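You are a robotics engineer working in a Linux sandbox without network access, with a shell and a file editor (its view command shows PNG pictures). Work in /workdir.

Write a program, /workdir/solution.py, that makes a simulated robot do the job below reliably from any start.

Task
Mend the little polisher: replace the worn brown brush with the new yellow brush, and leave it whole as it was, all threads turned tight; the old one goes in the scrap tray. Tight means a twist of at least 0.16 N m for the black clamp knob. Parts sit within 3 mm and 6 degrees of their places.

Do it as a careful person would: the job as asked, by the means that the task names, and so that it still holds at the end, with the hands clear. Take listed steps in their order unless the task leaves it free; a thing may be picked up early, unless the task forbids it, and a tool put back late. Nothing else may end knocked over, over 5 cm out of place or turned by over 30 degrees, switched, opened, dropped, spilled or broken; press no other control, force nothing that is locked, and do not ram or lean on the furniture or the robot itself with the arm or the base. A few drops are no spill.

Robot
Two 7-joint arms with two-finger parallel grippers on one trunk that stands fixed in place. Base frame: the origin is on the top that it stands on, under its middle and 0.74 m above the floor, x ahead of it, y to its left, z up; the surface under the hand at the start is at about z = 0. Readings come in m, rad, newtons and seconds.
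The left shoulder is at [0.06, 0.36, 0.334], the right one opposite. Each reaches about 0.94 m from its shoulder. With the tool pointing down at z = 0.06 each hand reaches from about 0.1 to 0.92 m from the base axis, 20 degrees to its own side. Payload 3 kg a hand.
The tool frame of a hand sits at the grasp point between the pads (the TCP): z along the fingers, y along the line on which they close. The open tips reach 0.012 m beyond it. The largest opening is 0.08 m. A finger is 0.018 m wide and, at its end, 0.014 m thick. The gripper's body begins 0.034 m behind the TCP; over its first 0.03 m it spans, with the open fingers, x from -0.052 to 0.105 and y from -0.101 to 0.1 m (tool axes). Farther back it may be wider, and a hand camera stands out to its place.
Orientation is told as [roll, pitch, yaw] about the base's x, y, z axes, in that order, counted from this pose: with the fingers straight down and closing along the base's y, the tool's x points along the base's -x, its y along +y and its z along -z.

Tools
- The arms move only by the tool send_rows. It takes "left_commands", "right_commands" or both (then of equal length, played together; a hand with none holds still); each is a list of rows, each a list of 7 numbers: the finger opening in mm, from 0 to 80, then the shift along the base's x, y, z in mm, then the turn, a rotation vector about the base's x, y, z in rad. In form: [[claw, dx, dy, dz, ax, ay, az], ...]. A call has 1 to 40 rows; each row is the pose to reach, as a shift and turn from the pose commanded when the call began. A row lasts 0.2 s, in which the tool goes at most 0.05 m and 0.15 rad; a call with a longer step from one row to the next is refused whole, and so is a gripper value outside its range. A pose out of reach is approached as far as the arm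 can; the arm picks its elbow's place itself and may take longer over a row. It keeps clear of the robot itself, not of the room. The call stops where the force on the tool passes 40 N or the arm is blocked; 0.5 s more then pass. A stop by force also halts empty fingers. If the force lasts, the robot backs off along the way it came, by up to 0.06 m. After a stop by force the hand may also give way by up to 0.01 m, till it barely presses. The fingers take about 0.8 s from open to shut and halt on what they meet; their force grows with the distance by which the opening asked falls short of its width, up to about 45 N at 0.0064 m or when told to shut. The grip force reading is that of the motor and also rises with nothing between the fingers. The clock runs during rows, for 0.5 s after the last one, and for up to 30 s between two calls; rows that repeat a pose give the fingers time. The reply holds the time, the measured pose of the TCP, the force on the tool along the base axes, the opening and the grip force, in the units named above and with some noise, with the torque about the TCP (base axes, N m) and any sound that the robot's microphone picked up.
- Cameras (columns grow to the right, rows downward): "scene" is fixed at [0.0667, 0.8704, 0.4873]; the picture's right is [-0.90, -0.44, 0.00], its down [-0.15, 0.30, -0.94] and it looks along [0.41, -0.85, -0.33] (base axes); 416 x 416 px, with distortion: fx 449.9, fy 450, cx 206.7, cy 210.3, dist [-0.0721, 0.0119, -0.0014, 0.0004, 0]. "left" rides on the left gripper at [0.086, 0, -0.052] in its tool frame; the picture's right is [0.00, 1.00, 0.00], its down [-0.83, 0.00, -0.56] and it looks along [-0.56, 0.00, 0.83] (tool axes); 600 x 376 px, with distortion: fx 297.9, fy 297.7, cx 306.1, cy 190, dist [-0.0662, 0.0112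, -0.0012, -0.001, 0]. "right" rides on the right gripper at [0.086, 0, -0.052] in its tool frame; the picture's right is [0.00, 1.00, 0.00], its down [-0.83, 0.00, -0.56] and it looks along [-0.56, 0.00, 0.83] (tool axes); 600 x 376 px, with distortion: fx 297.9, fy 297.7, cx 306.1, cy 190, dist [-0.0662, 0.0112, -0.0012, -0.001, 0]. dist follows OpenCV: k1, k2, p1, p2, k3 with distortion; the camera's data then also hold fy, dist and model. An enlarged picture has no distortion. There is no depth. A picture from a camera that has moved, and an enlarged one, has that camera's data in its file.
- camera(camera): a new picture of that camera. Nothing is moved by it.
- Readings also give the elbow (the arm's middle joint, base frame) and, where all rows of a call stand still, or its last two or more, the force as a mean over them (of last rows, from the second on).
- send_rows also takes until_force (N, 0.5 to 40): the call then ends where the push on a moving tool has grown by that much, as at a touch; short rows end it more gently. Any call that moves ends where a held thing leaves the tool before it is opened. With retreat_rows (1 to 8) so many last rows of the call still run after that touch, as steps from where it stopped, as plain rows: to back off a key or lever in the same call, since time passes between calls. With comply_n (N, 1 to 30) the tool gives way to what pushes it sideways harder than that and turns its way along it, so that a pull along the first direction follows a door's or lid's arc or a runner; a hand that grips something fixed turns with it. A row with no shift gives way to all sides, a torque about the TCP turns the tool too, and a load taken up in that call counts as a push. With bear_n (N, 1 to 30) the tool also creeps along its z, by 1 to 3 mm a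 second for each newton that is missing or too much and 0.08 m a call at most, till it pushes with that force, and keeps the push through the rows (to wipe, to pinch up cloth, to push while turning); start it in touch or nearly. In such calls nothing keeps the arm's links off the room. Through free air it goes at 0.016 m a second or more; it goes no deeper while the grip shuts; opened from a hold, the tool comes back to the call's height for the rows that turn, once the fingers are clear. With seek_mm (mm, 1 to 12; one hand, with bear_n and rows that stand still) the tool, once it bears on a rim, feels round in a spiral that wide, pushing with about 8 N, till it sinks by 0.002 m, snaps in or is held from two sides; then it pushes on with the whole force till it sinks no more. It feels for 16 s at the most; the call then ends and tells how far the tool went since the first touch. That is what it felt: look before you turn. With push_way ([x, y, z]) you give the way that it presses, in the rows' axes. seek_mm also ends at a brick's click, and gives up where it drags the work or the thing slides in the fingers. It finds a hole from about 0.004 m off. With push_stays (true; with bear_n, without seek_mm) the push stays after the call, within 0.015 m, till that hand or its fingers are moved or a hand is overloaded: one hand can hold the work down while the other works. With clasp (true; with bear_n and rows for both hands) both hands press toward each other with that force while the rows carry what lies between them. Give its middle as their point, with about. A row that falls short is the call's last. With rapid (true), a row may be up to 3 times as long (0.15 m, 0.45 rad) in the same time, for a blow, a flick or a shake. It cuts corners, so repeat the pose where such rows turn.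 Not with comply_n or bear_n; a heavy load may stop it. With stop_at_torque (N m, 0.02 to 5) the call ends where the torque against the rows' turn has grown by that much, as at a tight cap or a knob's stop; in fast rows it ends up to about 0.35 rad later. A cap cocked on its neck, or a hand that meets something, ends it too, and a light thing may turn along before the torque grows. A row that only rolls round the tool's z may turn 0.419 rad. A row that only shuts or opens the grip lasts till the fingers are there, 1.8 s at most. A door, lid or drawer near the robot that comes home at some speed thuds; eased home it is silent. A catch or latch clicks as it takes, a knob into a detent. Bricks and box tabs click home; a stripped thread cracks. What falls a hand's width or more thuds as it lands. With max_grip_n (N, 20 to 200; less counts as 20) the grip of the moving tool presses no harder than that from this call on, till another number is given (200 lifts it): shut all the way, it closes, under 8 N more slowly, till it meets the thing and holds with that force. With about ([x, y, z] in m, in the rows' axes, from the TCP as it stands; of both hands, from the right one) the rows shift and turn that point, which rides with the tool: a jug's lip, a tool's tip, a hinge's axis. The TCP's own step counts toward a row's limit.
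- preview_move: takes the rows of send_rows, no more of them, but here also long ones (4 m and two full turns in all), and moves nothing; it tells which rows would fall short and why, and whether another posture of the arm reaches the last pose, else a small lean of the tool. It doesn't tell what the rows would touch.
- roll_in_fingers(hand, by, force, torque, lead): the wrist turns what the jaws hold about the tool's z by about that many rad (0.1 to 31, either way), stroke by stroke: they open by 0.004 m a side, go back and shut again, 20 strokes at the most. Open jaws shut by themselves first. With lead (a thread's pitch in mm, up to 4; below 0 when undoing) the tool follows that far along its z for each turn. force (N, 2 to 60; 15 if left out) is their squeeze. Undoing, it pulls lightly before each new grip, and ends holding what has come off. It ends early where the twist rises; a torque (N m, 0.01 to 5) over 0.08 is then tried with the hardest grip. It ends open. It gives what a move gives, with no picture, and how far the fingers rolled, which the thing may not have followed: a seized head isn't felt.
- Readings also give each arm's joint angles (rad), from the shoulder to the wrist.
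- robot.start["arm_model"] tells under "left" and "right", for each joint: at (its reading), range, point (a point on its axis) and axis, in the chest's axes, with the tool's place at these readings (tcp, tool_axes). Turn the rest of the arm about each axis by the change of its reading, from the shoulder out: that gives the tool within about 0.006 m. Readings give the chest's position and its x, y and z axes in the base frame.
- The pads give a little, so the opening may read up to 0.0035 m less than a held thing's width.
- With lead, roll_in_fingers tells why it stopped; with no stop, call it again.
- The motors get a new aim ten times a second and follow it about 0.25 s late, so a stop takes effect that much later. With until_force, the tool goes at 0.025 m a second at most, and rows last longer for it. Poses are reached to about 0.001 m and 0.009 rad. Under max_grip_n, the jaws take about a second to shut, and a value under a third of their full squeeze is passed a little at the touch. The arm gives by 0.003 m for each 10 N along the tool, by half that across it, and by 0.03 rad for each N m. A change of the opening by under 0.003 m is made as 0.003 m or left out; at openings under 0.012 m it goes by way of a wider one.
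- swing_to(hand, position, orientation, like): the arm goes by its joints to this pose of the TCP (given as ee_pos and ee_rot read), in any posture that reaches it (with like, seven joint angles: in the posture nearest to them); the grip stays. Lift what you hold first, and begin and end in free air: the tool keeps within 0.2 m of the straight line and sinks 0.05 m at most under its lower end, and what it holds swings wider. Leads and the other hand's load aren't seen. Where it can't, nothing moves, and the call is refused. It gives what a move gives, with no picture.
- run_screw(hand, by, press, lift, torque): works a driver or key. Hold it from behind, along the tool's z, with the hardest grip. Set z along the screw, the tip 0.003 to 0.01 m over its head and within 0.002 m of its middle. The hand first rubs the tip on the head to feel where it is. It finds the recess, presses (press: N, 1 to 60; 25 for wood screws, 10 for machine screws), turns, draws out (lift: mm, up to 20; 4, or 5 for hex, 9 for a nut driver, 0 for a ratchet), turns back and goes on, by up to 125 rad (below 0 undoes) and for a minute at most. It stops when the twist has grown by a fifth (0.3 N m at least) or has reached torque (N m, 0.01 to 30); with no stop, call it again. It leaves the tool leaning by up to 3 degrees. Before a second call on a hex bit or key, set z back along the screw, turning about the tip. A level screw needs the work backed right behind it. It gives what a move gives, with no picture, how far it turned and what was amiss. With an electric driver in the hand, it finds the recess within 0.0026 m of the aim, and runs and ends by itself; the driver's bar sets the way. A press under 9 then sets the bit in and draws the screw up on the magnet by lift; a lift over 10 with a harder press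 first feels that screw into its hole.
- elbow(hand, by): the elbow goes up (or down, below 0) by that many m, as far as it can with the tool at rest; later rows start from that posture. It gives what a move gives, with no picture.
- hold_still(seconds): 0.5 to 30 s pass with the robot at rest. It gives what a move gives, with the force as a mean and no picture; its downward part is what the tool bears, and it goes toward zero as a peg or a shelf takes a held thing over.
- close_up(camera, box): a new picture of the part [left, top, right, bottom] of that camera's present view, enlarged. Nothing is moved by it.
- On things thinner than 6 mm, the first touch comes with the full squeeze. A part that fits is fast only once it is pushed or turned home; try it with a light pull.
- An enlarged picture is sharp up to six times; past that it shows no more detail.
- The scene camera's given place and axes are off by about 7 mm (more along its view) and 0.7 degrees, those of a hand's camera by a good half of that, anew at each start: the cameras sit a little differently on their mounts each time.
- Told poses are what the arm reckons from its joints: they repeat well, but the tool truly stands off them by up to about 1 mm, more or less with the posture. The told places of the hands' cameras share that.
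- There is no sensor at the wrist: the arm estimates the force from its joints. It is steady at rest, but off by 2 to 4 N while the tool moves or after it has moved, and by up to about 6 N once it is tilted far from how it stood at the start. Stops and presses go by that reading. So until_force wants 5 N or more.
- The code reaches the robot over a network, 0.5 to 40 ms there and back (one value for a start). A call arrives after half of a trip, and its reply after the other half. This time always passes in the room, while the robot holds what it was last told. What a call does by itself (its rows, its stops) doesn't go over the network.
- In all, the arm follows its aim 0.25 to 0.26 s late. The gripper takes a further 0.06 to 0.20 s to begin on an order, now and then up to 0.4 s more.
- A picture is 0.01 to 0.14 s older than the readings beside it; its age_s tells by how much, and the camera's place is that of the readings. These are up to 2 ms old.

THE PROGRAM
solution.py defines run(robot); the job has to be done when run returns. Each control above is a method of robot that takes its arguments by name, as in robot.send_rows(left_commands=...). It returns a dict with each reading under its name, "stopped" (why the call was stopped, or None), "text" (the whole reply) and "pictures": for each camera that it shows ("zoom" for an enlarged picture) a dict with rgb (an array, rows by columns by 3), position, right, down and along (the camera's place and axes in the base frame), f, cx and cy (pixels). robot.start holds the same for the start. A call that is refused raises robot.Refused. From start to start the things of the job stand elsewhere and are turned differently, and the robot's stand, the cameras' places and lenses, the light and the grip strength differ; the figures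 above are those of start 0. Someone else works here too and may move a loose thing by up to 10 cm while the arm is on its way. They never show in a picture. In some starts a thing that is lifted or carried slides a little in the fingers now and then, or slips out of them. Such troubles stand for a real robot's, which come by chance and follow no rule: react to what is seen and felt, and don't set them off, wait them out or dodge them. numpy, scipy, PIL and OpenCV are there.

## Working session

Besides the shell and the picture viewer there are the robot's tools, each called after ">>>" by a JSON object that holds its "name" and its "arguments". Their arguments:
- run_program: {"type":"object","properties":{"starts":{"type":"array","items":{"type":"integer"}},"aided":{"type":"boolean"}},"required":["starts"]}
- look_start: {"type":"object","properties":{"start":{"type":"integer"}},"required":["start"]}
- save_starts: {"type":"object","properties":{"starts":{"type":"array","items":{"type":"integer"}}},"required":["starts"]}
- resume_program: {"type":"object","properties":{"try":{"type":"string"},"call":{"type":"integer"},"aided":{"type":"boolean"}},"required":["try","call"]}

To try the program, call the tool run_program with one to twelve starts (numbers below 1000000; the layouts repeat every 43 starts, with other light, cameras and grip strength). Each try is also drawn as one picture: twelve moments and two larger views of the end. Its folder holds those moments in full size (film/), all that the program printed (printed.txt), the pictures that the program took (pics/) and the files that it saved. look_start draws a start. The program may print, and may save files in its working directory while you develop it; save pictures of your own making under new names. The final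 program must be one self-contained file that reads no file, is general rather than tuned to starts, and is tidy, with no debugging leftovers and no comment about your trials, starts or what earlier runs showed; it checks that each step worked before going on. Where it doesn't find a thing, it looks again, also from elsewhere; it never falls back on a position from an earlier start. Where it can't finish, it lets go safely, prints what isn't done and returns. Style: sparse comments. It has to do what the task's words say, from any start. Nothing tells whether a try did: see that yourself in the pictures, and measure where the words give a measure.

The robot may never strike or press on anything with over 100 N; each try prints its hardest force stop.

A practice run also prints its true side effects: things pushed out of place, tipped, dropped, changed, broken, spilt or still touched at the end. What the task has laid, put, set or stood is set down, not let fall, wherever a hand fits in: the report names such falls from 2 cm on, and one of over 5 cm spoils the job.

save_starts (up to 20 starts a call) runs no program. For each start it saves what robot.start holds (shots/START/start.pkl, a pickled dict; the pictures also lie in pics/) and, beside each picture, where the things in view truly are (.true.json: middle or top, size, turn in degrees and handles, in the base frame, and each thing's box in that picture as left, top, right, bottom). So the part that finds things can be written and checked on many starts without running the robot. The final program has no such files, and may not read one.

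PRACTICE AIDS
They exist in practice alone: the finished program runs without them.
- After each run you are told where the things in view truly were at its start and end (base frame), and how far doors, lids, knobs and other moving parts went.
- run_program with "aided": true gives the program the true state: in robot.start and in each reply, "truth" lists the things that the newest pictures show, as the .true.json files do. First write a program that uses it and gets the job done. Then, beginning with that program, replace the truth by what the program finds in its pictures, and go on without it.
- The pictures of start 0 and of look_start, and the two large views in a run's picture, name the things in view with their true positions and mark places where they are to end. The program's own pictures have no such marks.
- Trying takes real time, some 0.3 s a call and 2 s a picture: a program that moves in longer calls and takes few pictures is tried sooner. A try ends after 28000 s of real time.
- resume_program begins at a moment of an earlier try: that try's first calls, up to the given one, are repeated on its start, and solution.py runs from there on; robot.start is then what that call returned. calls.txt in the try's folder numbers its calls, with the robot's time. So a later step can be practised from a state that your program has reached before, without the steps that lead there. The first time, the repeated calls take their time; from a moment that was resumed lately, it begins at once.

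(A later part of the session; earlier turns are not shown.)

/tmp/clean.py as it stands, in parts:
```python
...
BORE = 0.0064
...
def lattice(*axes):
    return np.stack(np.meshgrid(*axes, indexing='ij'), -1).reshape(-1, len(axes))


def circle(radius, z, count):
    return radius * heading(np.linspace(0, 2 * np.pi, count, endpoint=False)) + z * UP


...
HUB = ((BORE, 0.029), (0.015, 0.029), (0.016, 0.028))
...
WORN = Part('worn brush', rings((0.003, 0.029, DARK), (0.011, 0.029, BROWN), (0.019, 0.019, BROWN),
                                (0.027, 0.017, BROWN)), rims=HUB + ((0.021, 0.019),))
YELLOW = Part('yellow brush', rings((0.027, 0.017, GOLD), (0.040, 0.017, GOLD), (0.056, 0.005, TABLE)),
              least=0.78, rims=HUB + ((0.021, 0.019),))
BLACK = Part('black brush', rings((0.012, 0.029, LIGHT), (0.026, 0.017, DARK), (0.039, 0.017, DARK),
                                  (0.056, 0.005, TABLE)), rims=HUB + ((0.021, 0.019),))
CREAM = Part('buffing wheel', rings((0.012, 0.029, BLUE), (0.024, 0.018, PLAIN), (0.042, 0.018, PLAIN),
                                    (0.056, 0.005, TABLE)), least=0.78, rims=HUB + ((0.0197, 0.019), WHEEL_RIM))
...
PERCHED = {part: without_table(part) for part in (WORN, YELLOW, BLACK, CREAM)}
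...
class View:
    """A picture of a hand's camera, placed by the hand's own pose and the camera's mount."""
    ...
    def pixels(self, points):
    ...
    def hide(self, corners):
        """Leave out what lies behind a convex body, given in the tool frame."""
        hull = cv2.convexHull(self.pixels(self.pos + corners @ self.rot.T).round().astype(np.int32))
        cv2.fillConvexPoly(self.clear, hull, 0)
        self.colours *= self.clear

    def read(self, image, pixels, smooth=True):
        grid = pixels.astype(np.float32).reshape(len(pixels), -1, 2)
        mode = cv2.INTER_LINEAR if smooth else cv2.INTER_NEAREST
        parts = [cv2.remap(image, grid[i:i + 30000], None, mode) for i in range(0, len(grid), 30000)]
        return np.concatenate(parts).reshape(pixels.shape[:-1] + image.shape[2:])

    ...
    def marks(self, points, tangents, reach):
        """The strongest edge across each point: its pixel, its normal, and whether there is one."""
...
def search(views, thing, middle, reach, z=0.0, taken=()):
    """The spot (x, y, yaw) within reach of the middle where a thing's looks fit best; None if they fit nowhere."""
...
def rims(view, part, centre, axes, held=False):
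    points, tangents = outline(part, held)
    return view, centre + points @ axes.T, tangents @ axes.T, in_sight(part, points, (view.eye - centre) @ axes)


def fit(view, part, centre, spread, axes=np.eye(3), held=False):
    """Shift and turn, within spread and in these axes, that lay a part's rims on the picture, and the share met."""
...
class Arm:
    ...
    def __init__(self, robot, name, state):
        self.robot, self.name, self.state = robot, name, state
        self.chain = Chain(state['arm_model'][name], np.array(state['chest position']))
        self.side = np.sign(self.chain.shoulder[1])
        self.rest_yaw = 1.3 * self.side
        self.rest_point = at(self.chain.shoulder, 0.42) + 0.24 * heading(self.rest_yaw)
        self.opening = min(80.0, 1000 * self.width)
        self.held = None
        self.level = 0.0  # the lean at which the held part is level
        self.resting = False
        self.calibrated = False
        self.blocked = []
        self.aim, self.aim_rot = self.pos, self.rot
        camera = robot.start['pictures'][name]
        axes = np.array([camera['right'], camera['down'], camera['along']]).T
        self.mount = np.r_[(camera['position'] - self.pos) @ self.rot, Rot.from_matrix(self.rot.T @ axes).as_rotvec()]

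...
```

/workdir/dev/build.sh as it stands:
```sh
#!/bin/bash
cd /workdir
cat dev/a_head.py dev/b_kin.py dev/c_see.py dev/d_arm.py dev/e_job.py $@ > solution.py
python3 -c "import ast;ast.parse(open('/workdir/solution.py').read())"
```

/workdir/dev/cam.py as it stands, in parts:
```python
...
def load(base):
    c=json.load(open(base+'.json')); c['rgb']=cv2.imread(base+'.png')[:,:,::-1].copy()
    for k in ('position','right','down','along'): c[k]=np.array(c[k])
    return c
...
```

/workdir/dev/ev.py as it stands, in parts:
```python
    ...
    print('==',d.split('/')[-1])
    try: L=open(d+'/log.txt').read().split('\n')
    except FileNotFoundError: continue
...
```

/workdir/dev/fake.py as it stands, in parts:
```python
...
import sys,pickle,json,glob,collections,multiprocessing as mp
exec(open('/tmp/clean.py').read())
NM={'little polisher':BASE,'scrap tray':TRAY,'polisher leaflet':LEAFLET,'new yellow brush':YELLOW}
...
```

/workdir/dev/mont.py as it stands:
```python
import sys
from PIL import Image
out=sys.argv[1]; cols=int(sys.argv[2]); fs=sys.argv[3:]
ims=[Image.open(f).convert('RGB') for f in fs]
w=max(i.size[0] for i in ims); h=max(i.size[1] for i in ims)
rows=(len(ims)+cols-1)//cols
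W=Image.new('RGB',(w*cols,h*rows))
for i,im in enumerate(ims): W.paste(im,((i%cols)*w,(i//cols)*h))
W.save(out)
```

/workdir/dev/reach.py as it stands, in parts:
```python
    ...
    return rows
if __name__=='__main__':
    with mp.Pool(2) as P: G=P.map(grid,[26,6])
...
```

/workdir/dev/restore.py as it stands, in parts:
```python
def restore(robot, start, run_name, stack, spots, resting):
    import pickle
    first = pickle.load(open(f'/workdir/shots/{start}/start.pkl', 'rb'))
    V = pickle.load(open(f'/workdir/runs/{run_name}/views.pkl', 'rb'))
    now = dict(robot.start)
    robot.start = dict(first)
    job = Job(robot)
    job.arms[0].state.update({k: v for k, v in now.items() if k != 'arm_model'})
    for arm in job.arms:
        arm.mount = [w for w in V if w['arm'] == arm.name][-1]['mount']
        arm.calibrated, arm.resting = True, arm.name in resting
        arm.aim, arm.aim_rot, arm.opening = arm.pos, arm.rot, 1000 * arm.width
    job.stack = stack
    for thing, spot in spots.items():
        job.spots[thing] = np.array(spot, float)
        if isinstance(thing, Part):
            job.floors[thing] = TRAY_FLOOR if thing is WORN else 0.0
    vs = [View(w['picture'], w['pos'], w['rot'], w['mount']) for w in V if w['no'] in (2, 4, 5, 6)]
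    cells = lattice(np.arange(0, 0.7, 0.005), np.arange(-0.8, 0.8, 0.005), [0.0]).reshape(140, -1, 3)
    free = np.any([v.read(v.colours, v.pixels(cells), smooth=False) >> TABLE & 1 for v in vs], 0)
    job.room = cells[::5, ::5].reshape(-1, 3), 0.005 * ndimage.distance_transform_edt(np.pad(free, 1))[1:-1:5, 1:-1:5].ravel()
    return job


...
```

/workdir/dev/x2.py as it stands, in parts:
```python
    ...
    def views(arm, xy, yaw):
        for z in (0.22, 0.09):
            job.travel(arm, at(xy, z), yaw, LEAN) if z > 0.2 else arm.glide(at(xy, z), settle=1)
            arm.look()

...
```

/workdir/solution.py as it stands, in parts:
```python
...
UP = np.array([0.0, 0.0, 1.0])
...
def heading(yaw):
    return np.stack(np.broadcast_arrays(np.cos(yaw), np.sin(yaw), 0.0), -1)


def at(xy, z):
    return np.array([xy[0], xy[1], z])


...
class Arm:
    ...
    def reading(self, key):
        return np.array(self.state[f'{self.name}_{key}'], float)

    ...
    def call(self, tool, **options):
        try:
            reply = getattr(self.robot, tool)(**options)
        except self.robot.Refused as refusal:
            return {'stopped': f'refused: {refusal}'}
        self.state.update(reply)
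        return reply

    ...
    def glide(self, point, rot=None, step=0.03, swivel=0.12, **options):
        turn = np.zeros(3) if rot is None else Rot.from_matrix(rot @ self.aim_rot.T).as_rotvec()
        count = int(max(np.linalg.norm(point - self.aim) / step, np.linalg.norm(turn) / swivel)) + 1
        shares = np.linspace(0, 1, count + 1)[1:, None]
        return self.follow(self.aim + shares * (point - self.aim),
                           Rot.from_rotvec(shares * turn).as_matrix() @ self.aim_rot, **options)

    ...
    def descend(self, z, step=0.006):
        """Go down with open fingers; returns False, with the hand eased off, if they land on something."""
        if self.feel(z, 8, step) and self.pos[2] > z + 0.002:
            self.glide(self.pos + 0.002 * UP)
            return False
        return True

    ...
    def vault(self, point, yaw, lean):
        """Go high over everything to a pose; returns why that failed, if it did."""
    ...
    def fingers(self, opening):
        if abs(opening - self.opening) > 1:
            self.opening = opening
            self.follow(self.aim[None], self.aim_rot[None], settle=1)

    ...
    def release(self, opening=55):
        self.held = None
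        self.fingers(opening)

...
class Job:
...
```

```bash
cd /workdir/runs/048_start12928/pics; python3 /workdir/dev/mont.py /tmp/m.png 3 371_right.png 381_right.png 385_right.png 391_right.png 393_right.png 403_right.png 417_left.png 462_right.png 566_right.png; sed -n 335,362p ../calls.txt | tr '\n' ';'
```

```text
335 560.5 s send_rows;336 560.5 s camera;337 565.4 s send_rows;338 570.4 s send_rows;339 573.7 s send_rows;340 573.7 s camera;341 575.3 s elbow;342 580.2 s send_rows;343 585.2 s send_rows;344 588.5 s send_rows;345 588.5 s camera;346 590.5 s send_rows;347 590.5 s camera;348 591.3 s send_rows;349 593.4 s send_rows;350 594.1 s send_rows;351 595.5 s send_rows;352 596.6 s send_rows;353 598.4 s elbow;354 602.5 s send_rows;355 602.5 s camera;356 604.5 s send_rows;357 604.5 s camera;358 605.3 s send_rows;359 607.4 s send_rows;360 608.1 s send_rows;361 609.4 s send_rows;362 610.8 s send_rows;
```

View /tmp/m.png

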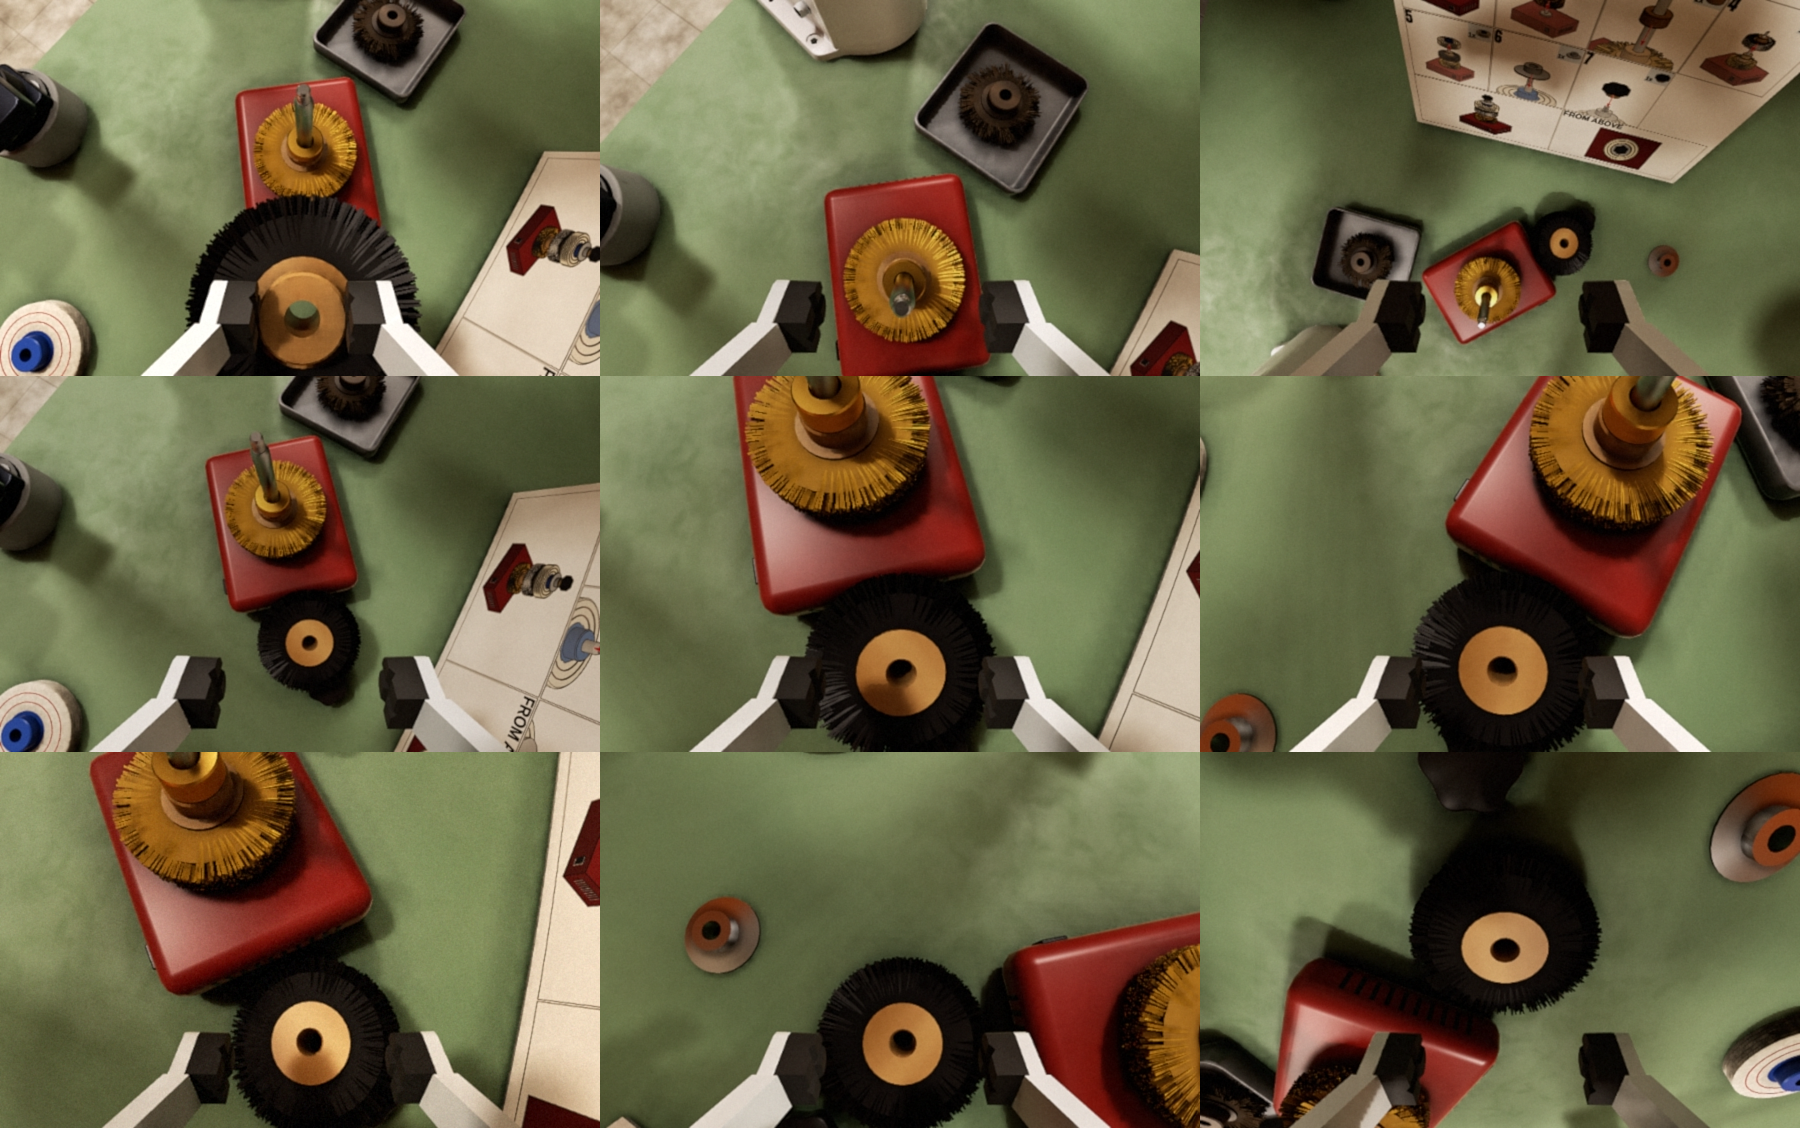

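>>> {"name": "save_starts", "arguments": {"starts": [12928]}}

```text
shots/12928: start.pkl, pics/000_scene.true.json, pics/000_right.true.json, pics/000_left.true.json
```

```bash
cd /workdir; cp solution.py /workdir/dev/good_048.py; mkdir -p dev/bak2; cp dev/[a-e]_*.py dev/bak2/; tail -14 runs/048_start12928/calls.txt | tr '\n' ';'; cat > dev/x11.py <<'E'


def run(robot):
    import pickle
    now = dict(robot.start)
    robot.start = pickle.load(open('/workdir/shots/12928/start.pkl', 'rb'))
    job = Job(robot)
    job.arms[0].state.update({k: v for k, v in now.items() if k != 'arm_model'})
    for arm in job.arms:
        arm.aim, arm.aim_rot, arm.opening = arm.pos, arm.rot, 1000 * arm.width
    arm = job.arms[1]
    def tell(tag):
        r = robot.camera(camera='right')
        for t in r['truth']:
            if t['name'] == 'black shine brush':
                print(tag, 'w', arm.width, 'grip', arm.reading('grasp_force'), 'tcp', np.round(arm.pos, 4), 'c', t['centre'], t.get('tilt'), t.get('yaw'), 'rel', np.round((t['centre'] - arm.pos) @ arm.rot, 4))
                return np.array(t['centre'])
        print(tag, 'unseen', arm.width)
    arm.release(80)
    yaw = 1.5
    print(arm.vault(np.array([0.363, -0.03, 0.15]), yaw, 0.0))
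    c = tell('over')
    for d, opening in ((0.030, 72),):
        arm.glide(at(c, 0.06) - 0.047 * heading(yaw))
        print(arm.descend(0.018))
        tell('down')
        arm.glide(at(c, 0.018) - d * heading(yaw), step=0.004, settle=1)
        tell('in')
        arm.fingers(opening)
        tell('shut')
        arm.call('hold_still', seconds=3)
        tell('wait')
        arm.glide(arm.aim + 0.01 * UP, step=0.004, settle=1)
        tell('lift')
        arm.call('hold_still', seconds=15)
        tell('wait')
E
dev/build.sh dev/x11.py
```

```text
508 847.3 s send_rows;509 848.6 s send_rows;510 852.4 s send_rows;511 852.4 s camera;512 854.4 s send_rows;513 854.4 s camera;514 855.2 s send_rows;515 857.4 s send_rows;516 858.2 s send_rows;517 859.5 s send_rows;518 860.8 s send_rows;519 863.5 s send_rows;520 867.1 s swing_to;521 868.0 s send_rows;
```

>>> {"name": "resume_program", "arguments": {"try": "048_start12928", "call": 520, "aided": true}}

```text
start 12928: the program ran to its end; ended at 903 s after 18 calls; force stops 0; side effects: sp soft is still touched; picture: runs/050_start12928/film.png
truly, at the start (base frame, m): little polisher middle [0.278, 0.139, 0.085], turned -46.0 degrees; new yellow brush middle [0.272, -0.052, 0.015], turned 152.0 degrees; black shine brush middle [0.278, 0.139, 0.102], turned -46.0 degrees; cream buffing wheel middle [0.278, 0.139, 0.131], turned -46.0 degrees; steel flange middle [0.278, 0.139, 0.152], turned -46.0 degrees; black clamp knob middle [0.278, 0.139, 0.169], turned -46.0 degrees; worn brown brush middle [0.278, 0.139, 0.061], turned -46.0 degrees; scrap tray top [0.26, 0.335, 0.004], turned -90.0 degrees; polisher leaflet middle [0.59, 0.108, 0.133], turned -88.0 degrees
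truly, at the end (base frame, m): little polisher middle [0.278, 0.139, 0.085], turned -46.0 degrees; black shine brush middle [0.364, 0.013, 0.024], turned 171.0 degrees; cream buffing wheel middle [0.174, -0.175, 0.015], turned 77.0 degrees; steel flange middle [0.376, -0.125, 0.007], turned -9.0 degrees; black clamp knob middle [0.443, 0.0, 0.01], turned -21.0 degrees; worn brown brush middle [0.257, 0.334, 0.019], turned 1.0 degrees; scrap tray top [0.26, 0.335, 0.004], turned -90.0 degrees; polisher leaflet middle [0.59, 0.108, 0.133], turned -88.0 degrees; scrap tray middle [0.26, 0.335, 0.011], turned -90.0 degrees
None
over w 0.08 grip 0.0 tcp [ 0.3628 -0.0298  0.1499] c [0.363, 0.011, 0.015] 180 170.0 rel [-0.041   0.0032  0.1348]
True
down w 0.08 grip 0.1 tcp [ 0.3598 -0.0362  0.0176] c [0.363, 0.011, 0.015] 180 170.0 rel [-0.0473  0.0003  0.0025]
in w 0.08 grip 0.1 tcp [ 0.3612 -0.0191  0.0181] c [0.364, 0.012, 0.015] 180 170.0 rel [-0.0312 -0.0005  0.003 ]
shut w 0.0782 grip 23.2 tcp [ 0.3612 -0.0191  0.018 ] c [0.364, 0.013, 0.015] 180 171.0 rel [-0.0322 -0.0004  0.0029]
wait w 0.0782 grip 22.7 tcp [ 0.3612 -0.0192  0.018 ] c [0.364, 0.013, 0.015] 180 171.0 rel [-0.0323 -0.0004  0.0029]
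lift w 0.0782 grip 23.1 tcp [ 0.3613 -0.0191  0.0283] c [0.364, 0.013, 0.025] 180 171.0 rel [-0.0322 -0.0003  0.0032]
wait w 0.0782 grip 23.0 tcp [ 0.3613 -0.019   0.0283] c [0.364, 0.013, 0.024] 180 171.0 rel [-0.0321 -0.0003  0.0042]
```

```bash
cd /workdir; dev/build.sh; cp solution.py /tmp/clean.py; cat > /tmp/p.py <<'E'
import pickle,glob,re,json,multiprocessing as mp
exec(open('/tmp/clean.py').read())
P={p.name:p for p in (WORN,YELLOW,BLACK,CREAM)}
def flip(part):
    return replace(part,rims=((BORE,part.height),*((r,z+0.01) for r,z in part.rims[len(HUB):])),grip=0.018)
def two(v,part,spot,sp=0.007):
    return [round(fit(v,lie,at(spot,lie.grip),(sp,sp,0,0,0,0))[1],2) for lie in (part,flip(part))]
def one(d):
    try: V={w['no']:w for w in pickle.load(open(d+'/views.pkl','rb'))}; L=open(d+'/log.txt').read()
    except Exception: return []
    out=[]
    for no,name,x,y in re.findall(r'fit\(view(\d+),(worn brush|yellow brush|black brush|buffing wheel),\[ *([-\d.]+) *, *([-\d.]+) *, *0\.0338\],\(0\.0070',L):
        w=V.get(int(no))
        if w is None: continue
        v=View(w['picture'],w['pos'],w['rot'],w['mount']); pad=w['width']/2
        for side in (-1,1):
            v.hide(lattice([-0.011, 0.011], side * (pad + np.array([0, 0.016])), [-0.008, 0.012]))
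            v.hide(np.r_[lattice([-0.011, 0.011], side * (pad + np.array([0.006, 0.018])), [-0.006]),lattice([-0.013, 0.013], side * (pad + np.array([0.012, 0.04])), [-0.035])])
        out.append((name,*two(v,P[name],(float(x),float(y))),d[-13:],no))
    return out
if __name__=='__main__':
    with mp.Pool(2) as Q: R=sum(Q.map(one,sorted(glob.glob('/workdir/runs/0[234]*_start*'))),[])
    for n in P:
        r=[x for x in R if x[0]==n]
        if not r: continue
        a=np.array([x[1:3] for x in r]); print(n,len(r),'upright pct',np.percentile(a[:,0],[0,5,50,100]),'flipped pct',np.percentile(a[:,1],[0,50,95,100]))
        print('  worst',[(float(x[1]),float(x[2]),x[3],x[4]) for x in sorted(r,key=lambda x:x[1]-x[2])[:6]])
    for f in ['393_right','403_right','417_left','428_left','462_right','481_right','513_left','556_right','566_right']:
        c=json.load(open(f'/workdir/runs/048_start12928/pics/{f}.json')); c['rgb']=cv2.imread(f'/workdir/runs/048_start12928/pics/{f}.png')[...,::-1].copy()
        axes=np.array([c['right'],c['down'],c['along']]).T
        v=View(c,np.array(c['position']),Rot.from_matrix(axes).as_matrix(),np.zeros(6))
        s=search([v],BLACK,(0.36,0.02),(0.06,0.06)); s2=search([v],PERCHED[BLACK],(0.36,0.02),(0.06,0.06),0.0)
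        print(f,s,s2,two(v,BLACK,s2 if s is None else s))
E
python3 /tmp/p.py
```

```text
worn brush 9 upright pct [0.31  0.402 0.66  0.7  ] flipped pct [0.24  0.62  0.688 0.7  ]
  worst [(0.54, 0.7, '/023_start101', '29'), (0.67, 0.67, '/023_start101', '152'), (0.67, 0.66, '/023_start101', '118'), (0.66, 0.64, '/023_start101', '76'), (0.65, 0.61, '/023_start101', '73'), (0.66, 0.6, '/023_start101', '79')]
yellow brush 99 upright pct [0.    0.149 0.61  0.78 ] flipped pct [0.    0.54  0.701 0.74 ]
  worst [(0.16, 0.56, 'ns/026_start6', '90'), (0.17, 0.56, 'ns/026_start6', '92'), (0.12, 0.5, 'ns/026_start6', '108'), (0.14, 0.52, 'ns/026_start6', '110'), (0.17, 0.52, 'ns/026_start6', '55'), (0.16, 0.51, 'ns/026_start6', '61')]
black brush 71 upright pct [0.06 0.53 0.7  0.8 ] flipped pct [0.09  0.6   0.715 0.74 ]
  worst [(0.34, 0.55, '041_start8609', '41'), (0.06, 0.09, 'ns/026_start6', '2'), (0.73, 0.74, '/023_start109', '43'), (0.66, 0.67, 'ns/028_start6', '18'), (0.69, 0.69, 'ns/020_start6', '38'), (0.73, 0.72, '041_start8642', '40')]
buffing wheel 92 upright pct [0.04   0.2475 0.695  0.79  ] flipped pct [0.04 0.49 0.58 0.62]
  worst [(0.19, 0.28, 'ns/029_start6', '29'), (0.4, 0.49, 'ns/020_start6', '61'), (0.41, 0.49, 'ns/020_start6', '67'), (0.41, 0.49, 'ns/020_start6', '75'), (0.42, 0.5, 'ns/020_start6', '85'), (0.42, 0.49, 'ns/020_start6', '73')]
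393_right None [0.36762246 0.04694173 0.        ] [np.float64(0.15), np.float64(0.3)]
403_right None [0.37565631 0.04662375 0.        ] [np.float64(0.11), np.float64(0.3)]
417_left [0.37219688 0.03901611 0.        ] [0.37145091 0.03817747 0.        ] [np.float64(0.21), np.float64(0.47)]
428_left [0.36626127 0.00990728 0.        ] [0.36530743 0.01054564 0.        ] [np.float64(0.21), np.float64(0.46)]
462_right [0.36602751 0.01133416 0.        ] [0.36571924 0.01116259 0.        ] [np.float64(0.18), np.float64(0.51)]
481_right [0.36459076 0.00946624 0.        ] [0.36386228 0.01016417 0.        ] [np.float64(0.17), np.float64(0.57)]
513_left [0.36406004 0.0104057  0.        ] [0.36433633 0.00931341 0.        ] [np.float64(0.21), np.float64(0.52)]
556_right [0.35534337 0.0110894  0.        ] [0.35548609 0.01110112 0.        ] [np.float64(0.18), np.float64(0.5)]
566_right [0.35671236 0.01407143 0.        ] [0.35617744 0.01588174 0.        ] [np.float64(0.14), np.float64(0.5)]
```

```bash
cd /workdir; python3 - <<'E'
s=open('/tmp/p.py').read()
s=s.replace("""    return [round(fit(v,lie,at(spot,lie.grip),(sp,sp,0,0,0,0))[1],2) for lie in (part,flip(part))]""",
"""    lies=[part]+[replace(part,rims=((BORE,0.029),(r,0.029)),grip=0.018) for r in (0.0197,0.021,0.0215,0.022,0.0225,0.023)]
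    return [float(round(fit(v,lie,at(spot,lie.grip),(sp,sp,0,0,0,0))[1],2)) for lie in lies]""")
s=s[:s.index("    for n in P:")]+"""    for n in P:
        r=[x for x in R if x[0]==n]
        a=np.array([x[1:8] for x in r]); up=a[:,0]>0.3
        print(n,len(r),'\\n upright median',np.median(a[up],0),'\\n max',a[up].max(0),'\\n worst margin',(a[up]-a[up][:,:1]).max(0).round(2))
        for x in r:
            if x[1]<=0.3: print('   ',x[1:])
"""+s[s.index("    for f in ['393"):]
open('/tmp/p.py','w').write(s)
E
python3 /tmp/p.py
```

```text
worn brush 9 
 upright median [0.66 0.59 0.62 0.59 0.58 0.57 0.57] 
 max [0.7  0.61 0.7  0.62 0.61 0.62 0.66] 
 worst margin [0.   0.07 0.16 0.07 0.04 0.01 0.12]
yellow brush 99 
 upright median [0.66 0.59 0.64 0.58 0.57 0.58 0.58] 
 max [0.78 0.69 0.74 0.7  0.68 0.68 0.68] 
 worst margin [0.   0.11 0.1  0.11 0.02 0.06 0.04]
    (0.16, 0.18, 0.11, 0.17, 0.19, 0.26, 0.24, 'ns/020_start6', '4')
    (0.18, 0.2, 0.17, 0.12, 0.16, 0.19, 0.17, '/023_start110', '30')
    (0.17, 0.22, 0.26, 0.29, 0.28, 0.27, 0.24, 'ns/025_start6', '2')
    (0.27, 0.28, 0.38, 0.34, 0.36, 0.36, 0.47, 'ns/025_start6', '12')
    (0.19, 0.26, 0.31, 0.31, 0.22, 0.21, 0.21, 'ns/026_start6', '39')
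    (0.19, 0.27, 0.5, 0.35, 0.43, 0.28, 0.29, 'ns/026_start6', '49')
    (0.22, 0.27, 0.52, 0.35, 0.38, 0.3, 0.24, 'ns/026_start6', '51')
    (0.21, 0.25, 0.49, 0.43, 0.41, 0.28, 0.31, 'ns/026_start6', '53')
    (0.17, 0.25, 0.52, 0.29, 0.48, 0.33, 0.38, 'ns/026_start6', '55')
    (0.2, 0.3, 0.54, 0.35, 0.39, 0.34, 0.27, 'ns/026_start6', '57')
    (0.17, 0.21, 0.5, 0.3, 0.47, 0.27, 0.27, 'ns/026_start6', '59')
    (0.16, 0.23, 0.51, 0.36, 0.42, 0.28, 0.26, 'ns/026_start6', '61')
    (0.19, 0.27, 0.5, 0.33, 0.36, 0.27, 0.28, 'ns/026_start6', '63')
    (0.16, 0.24, 0.5, 0.33, 0.44, 0.33, 0.38, 'ns/026_start6', '84')
    (0.2, 0.23, 0.51, 0.36, 0.39, 0.21, 0.24, 'ns/026_start6', '86')
    (0.16, 0.23, 0.5, 0.38, 0.48, 0.27, 0.32, 'ns/026_start6', '88')
    (0.16, 0.39, 0.56, 0.36, 0.46, 0.38, 0.41, 'ns/026_start6', '90')
    (0.17, 0.27, 0.56, 0.44, 0.38, 0.38, 0.33, 'ns/026_start6', '92')
    (0.2, 0.31, 0.51, 0.4, 0.39, 0.3, 0.33, 'ns/026_start6', '96')
    (0.19, 0.31, 0.53, 0.39, 0.38, 0.28, 0.3, 'ns/026_start6', '98')
    (0.17, 0.27, 0.5, 0.34, 0.43, 0.3, 0.32, 'ns/026_start6', '100')
    (0.16, 0.21, 0.5, 0.41, 0.47, 0.27, 0.36, 'ns/026_start6', '102')
    (0.19, 0.27, 0.5, 0.31, 0.36, 0.31, 0.32, 'ns/026_start6', '104')
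    (0.15, 0.27, 0.5, 0.35, 0.36, 0.32, 0.36, 'ns/026_start6', '106')
    (0.12, 0.25, 0.5, 0.34, 0.45, 0.32, 0.31, 'ns/026_start6', '108')
    (0.14, 0.32, 0.52, 0.46, 0.38, 0.28, 0.29, 'ns/026_start6', '110')
    (0.18, 0.2, 0.17, 0.18, 0.2, 0.18, 0.18, 'ns/027_start6', '3')
    (0.16, 0.19, 0.17, 0.15, 0.18, 0.18, 0.17, 'ns/028_start6', '3')
    (0.12, 0.12, 0.15, 0.18, 0.15, 0.1, 0.14, '/030_start204', '30')
    (0.15, 0.26, 0.24, 0.24, 0.2, 0.21, 0.23, '/030_start205', '30')
    (0.0, 0.0, 0.0, 0.0, 0.0, 0.0, 0.0, '/030_start207', '30')
    (0.14, 0.2, 0.19, 0.12, 0.23, 0.17, 0.18, '035_start4308', '30')
black brush 71 
 upright median [0.705 0.56  0.605 0.535 0.505 0.52  0.52 ] 
 max [0.8  0.61 0.74 0.69 0.68 0.65 0.69] 
 worst margin [0.   0.1  0.21 0.   0.08 0.08 0.14]
    (0.06, 0.09, 0.09, 0.03, 0.04, 0.02, 0.07, 'ns/026_start6', '2')
buffing wheel 92 
 upright median [0.7  0.64 0.54 0.54 0.54 0.54 0.53] 
 max [0.79 0.72 0.68 0.7  0.66 0.69 0.73] 
 worst margin [0.   0.29 0.28 0.29 0.23 0.27 0.31]
    (0.27, 0.4, 0.35, 0.49, 0.47, 0.42, 0.43, 'ns/020_start6', '55')
    (0.22, 0.31, 0.26, 0.3, 0.35, 0.4, 0.33, 'ns/026_start6', '20')
    (0.19, 0.31, 0.34, 0.34, 0.38, 0.43, 0.39, 'ns/029_start6', '29')
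    (0.16, 0.19, 0.17, 0.18, 0.23, 0.2, 0.2, '/030_start210', '61')
    (0.04, 0.07, 0.07, 0.08, 0.06, 0.06, 0.05, '/033_start317', '47')
    (0.05, 0.08, 0.08, 0.08, 0.08, 0.04, 0.08, '041_start8626', '53')
393_right None [0.36762246 0.04694173 0.        ] [0.15, 0.19, 0.3, 0.31, 0.47, 0.4, 0.38]
403_right None [0.37565631 0.04662375 0.        ] [0.11, 0.1, 0.3, 0.36, 0.46, 0.45, 0.43]
417_left [0.37219688 0.03901611 0.        ] [0.37145091 0.03817747 0.        ] [0.21, 0.36, 0.47, 0.45, 0.44, 0.33, 0.35]
428_left [0.36626127 0.00990728 0.        ] [0.36530743 0.01054564 0.        ] [0.21, 0.36, 0.46, 0.42, 0.36, 0.34, 0.32]
462_right [0.36602751 0.01133416 0.        ] [0.36571924 0.01116259 0.        ] [0.18, 0.31, 0.51, 0.43, 0.29, 0.23, 0.27]
481_right [0.36459076 0.00946624 0.        ] [0.36386228 0.01016417 0.        ] [0.17, 0.26, 0.57, 0.4, 0.3, 0.22, 0.25]
513_left [0.36406004 0.0104057  0.        ] [0.36433633 0.00931341 0.        ] [0.21, 0.27, 0.52, 0.39, 0.41, 0.26, 0.26]
556_right [0.35534337 0.0110894  0.        ] [0.35548609 0.01110112 0.        ] [0.18, 0.26, 0.5, 0.34, 0.24, 0.2, 0.24]
566_right [0.35671236 0.01407143 0.        ] [0.35617744 0.01588174 0.        ] [0.14, 0.25, 0.5, 0.36, 0.29, 0.26, 0.2]
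```

```bash
cd /workdir; cat > /tmp/p2.py <<'E'
import pickle,json
exec(open('/tmp/clean.py').read())
lie=replace(BLACK,rims=((BORE,0.029),(0.021,0.029)),grip=0.018)
ims=[]
def do(v,s):
    p,sh=fit(v,lie,at(s,lie.grip),(0.007,0.007,0,0,0,0)); c=at(s,lie.grip)+p[:3]
    u=v.pixels(c+0.011*UP); x0,y0=int(u[0])-50,int(u[1])-50
    im=np.pad(v.picture['rgb'],((60,60),(60,60),(0,0)))[y0+60:y0+160,x0+60:x0+160,::-1]
    im=cv2.resize(im,None,fx=4,fy=4,interpolation=cv2.INTER_CUBIC)
    _,pts,tan,_=rims(v,lie,c,np.eye(3))
    m,n,sharp=v.marks(pts,tan,2.5); d=((m-v.pixels(pts))*n).sum(1)
    print(round(sh,2),'bore',np.round(d[:48:4],1),'core',np.round(d[48::4],1))
    for q in v.pixels(pts): cv2.circle(im,tuple(((q-[x0,y0]+0.5)*4).astype(int)),1,(255,255,0),-1)
    ims.append(im)
for f,s in (('462_right',(0.366,0.0113)),('513_left',(0.364,0.0104))):
    c=json.load(open(f'/workdir/runs/048_start12928/pics/{f}.json')); c['rgb']=cv2.imread(f'/workdir/runs/048_start12928/pics/{f}.png')[...,::-1].copy()
    axes=np.array([c['right'],c['down'],c['along']]).T
    do(View(c,np.array(c['position']),Rot.from_matrix(axes).as_matrix(),np.zeros(6)),s)
V={w['no']:w for w in pickle.load(open('/workdir/runs/026_start6/views.pkl','rb'))}
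for no in (57,92):
    w=V[no]; t=w['truth']['new yellow brush']; print(t['centre'],t.get('tilt'))
    do(View(w['picture'],w['pos'],w['rot'],w['mount']),t['centre'])
cv2.imwrite('/tmp/m.png',np.hstack(ims))
E
python3 /tmp/p2.py
```

```text
0.51 bore [-1.4 -1.5 -1.5 -1.5 -1.5 -1.3 -1.1 -1.  -0.5 -1.1 -0.7 -1.2] core [ 0.2 -0.1 -0.  -0.   0.3  0.2  0.2  0.4  0.5  0.4  0.4  0.3]
0.52 bore [-0.3 -0.8 -0.9 -0.8 -1.1 -1.2 -1.4 -1.6 -1.5 -1.9 -1.5 -1.2] core [ 0.3  0.5  0.3  0.4  0.5  0.3  0.1  0.2  0.  -0.   0.3  0.1]
[0.351, -0.095, 0.015] 180
0.54 bore [-1.5 -2.  -2.3 -2.2 -2.  -1.7 -1.7 -1.6 -1.5 -0.9 -1.1 -1.5] core [-0.2 -0.1 -0.4 -0.1 -0.5 -0.3 -0.2 -0.  -0.1  0.1 -0.  -0.1]
[0.352, -0.096, 0.015] 180
0.55 bore [-0.9 -1.7 -1.7 -1.8 -1.7 -1.4 -1.4 -1.4 -1.1 -0.3 -0.2  1.7] core [ 0.   0.1 -0.2  0.2 -0.  -0.2  0.1  0.1 -0.1  0.   0.2  0.1]
```

View /tmp/m.png

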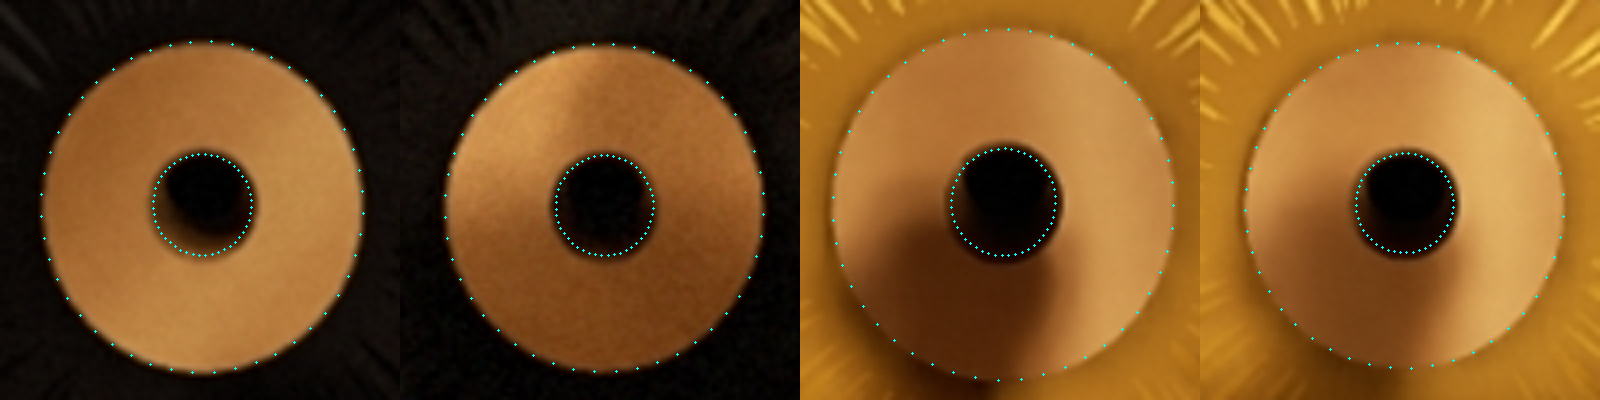

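```bash
cd /workdir; python3 - <<'E'
s=open('/tmp/p.py').read()
s=s.replace("""[replace(part,rims=((BORE,0.029),(r,0.029)),grip=0.018) for r in (0.0197,0.021,0.0215,0.022,0.0225,0.023)]""",
"""[replace(part,rims=((b,0.029),*((r,z+0.01) for r,z in part.rims[3:])),grip=0.018) for b in (0.007,0.0071,0.0072)]""").replace("x[1:8]","x[1:5]")
s=s.replace("if x[1]<=0.3: print","if x[1]<=0.3 and max(x[2:5])>0.35 or x[1]>0.3 and x[3]>x[1]: print")
open('/tmp/p.py','w').write(s)
E
python3 /tmp/p.py; cat dev/drop.py | head -70
```

```text
worn brush 9 
 upright median [0.66 0.33 0.34 0.3 ] 
 max [0.7  0.36 0.38 0.38] 
 worst margin [ 0.    0.03  0.07 -0.01]
    (0.31, 0.34, 0.38, 0.3, '/023_start101', '168')
yellow brush 99 
 upright median [0.66 0.34 0.34 0.33] 
 max [0.78 0.47 0.44 0.44] 
 worst margin [ 0.   -0.07 -0.09 -0.09]
    (0.27, 0.4, 0.3, 0.32, 'ns/025_start6', '12')
    (0.19, 0.94, 1.0, 1.0, 'ns/026_start6', '49')
    (0.22, 0.85, 0.99, 0.99, 'ns/026_start6', '51')
    (0.21, 0.94, 0.99, 0.97, 'ns/026_start6', '53')
    (0.17, 0.92, 0.98, 0.97, 'ns/026_start6', '55')
    (0.2, 0.84, 0.94, 0.94, 'ns/026_start6', '57')
    (0.17, 0.94, 0.98, 1.0, 'ns/026_start6', '59')
    (0.16, 0.94, 0.99, 0.95, 'ns/026_start6', '61')
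    (0.19, 0.85, 0.99, 1.0, 'ns/026_start6', '63')
    (0.16, 0.91, 1.0, 0.99, 'ns/026_start6', '84')
    (0.2, 0.79, 0.9, 0.93, 'ns/026_start6', '86')
    (0.16, 0.93, 0.99, 0.98, 'ns/026_start6', '88')
    (0.16, 0.94, 0.92, 0.91, 'ns/026_start6', '90')
    (0.17, 0.93, 0.92, 0.92, 'ns/026_start6', '92')
    (0.2, 0.97, 0.97, 0.96, 'ns/026_start6', '96')
    (0.19, 0.9, 0.91, 0.92, 'ns/026_start6', '98')
    (0.17, 0.82, 0.97, 0.98, 'ns/026_start6', '100')
    (0.16, 0.94, 1.0, 1.0, 'ns/026_start6', '102')
    (0.19, 0.88, 0.99, 0.99, 'ns/026_start6', '104')
    (0.15, 0.99, 1.0, 0.97, 'ns/026_start6', '106')
    (0.12, 0.96, 1.0, 1.0, 'ns/026_start6', '108')
    (0.14, 0.96, 0.98, 0.95, 'ns/026_start6', '110')
black brush 71 
 upright median [0.705 0.33  0.32  0.31 ] 
 max [0.8  0.53 0.54 0.54] 
 worst margin [0.   0.19 0.2  0.2 ]
    (0.34, 0.53, 0.54, 0.54, '041_start8609', '41')
buffing wheel 92 
 upright median [0.7  0.29 0.28 0.27] 
 max [0.79 0.38 0.38 0.41] 
 worst margin [ 0.   -0.08 -0.07 -0.05]
    (0.22, 0.34, 0.37, 0.37, 'ns/026_start6', '20')
    (0.19, 0.4, 0.36, 0.33, 'ns/029_start6', '29')
393_right None [0.36762246 0.04694173 0.        ] [0.15, 0.35, 0.33, 0.3]
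403_right None [0.37565631 0.04662375 0.        ] [0.11, 0.32, 0.33, 0.32]
417_left [0.37219688 0.03901611 0.        ] [0.37145091 0.03817747 0.        ] [0.21, 0.56, 0.57, 0.6]
428_left [0.36626127 0.00990728 0.        ] [0.36530743 0.01054564 0.        ] [0.21, 0.69, 0.67, 0.67]
462_right [0.36602751 0.01133416 0.        ] [0.36571924 0.01116259 0.        ] [0.18, 1.0, 1.0, 0.93]
481_right [0.36459076 0.00946624 0.        ] [0.36386228 0.01016417 0.        ] [0.17, 1.0, 0.96, 0.86]
513_left [0.36406004 0.0104057  0.        ] [0.36433633 0.00931341 0.        ] [0.21, 0.96, 0.96, 0.95]
556_right [0.35534337 0.0110894  0.        ] [0.35548609 0.01110112 0.        ] [0.18, 1.0, 1.0, 0.98]
566_right [0.35671236 0.01407143 0.        ] [0.35617744 0.01588174 0.        ] [0.14, 1.0, 1.0, 0.98]


_DROP = {'left': 0, 'rng': np.random.default_rng(SEED)}
_follow3 = Arm.follow


def _follow4(self, points, rots, settle=0, **options):
    high = np.flatnonzero((points[:, 2] > 0.06) & (points[:, 2] < 0.3))
    if self.held and _DROP['left'] > 0 and len(points) > 8 and len(high) > 3 and not options and _DROP.get('armed'):
        _DROP['left'] -= 1
        k = int(_DROP['rng'].choice(high[:-2]))
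        name = self.held.name
        if k > 1:
            _follow3(self, points[:k - 1], rots[:k - 1])
        k0 = max(k - 1, 0)
        p, R = points[k0:k + 3], rots[k0:k + 3]
        op = np.full(len(p), self.opening); op[1:] = self.opening + 14
        rows = np.c_[op, 1000 * (p - self.aim), Rot.from_matrix(R @ self.aim_rot.T).as_rotvec()].tolist()
        self.held = None
        self.call('send_rows', **{f'{self.name}_commands': rows})
        self.aim, self.aim_rot, self.opening = self.pos, self.rot, op[-1]
        _log(f'DROP {name} from {_fmt(points[k])}')
        _DROP['armed'] = False
        raise Slip(self)
    return _follow3(self, points, rots, settle, **options)


Arm.follow = _follow4
_pick, _take, _rec = Job.pick_up, Job.take_off, Job.recover


def _pick2(self, arm, part, lean):
    out = _pick(self, arm, part, lean)
    _DROP['armed'] = out
    return out


def _take2(self, arm, part):
    _take(self, arm, part)
    _DROP['armed'] = True


def _rec2(self, part, arm, lost):
    try:
        _rec(self, part, arm, lost)
    finally:
        t = _TRUTH.get(_NAMES[part.name])
        _log(f'LANDED {part.name} {t["centre"]} tilt {t["tilt"]}')


Job.pick_up, Job.take_off, Job.recover = _pick2, _take2, _rec2
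```

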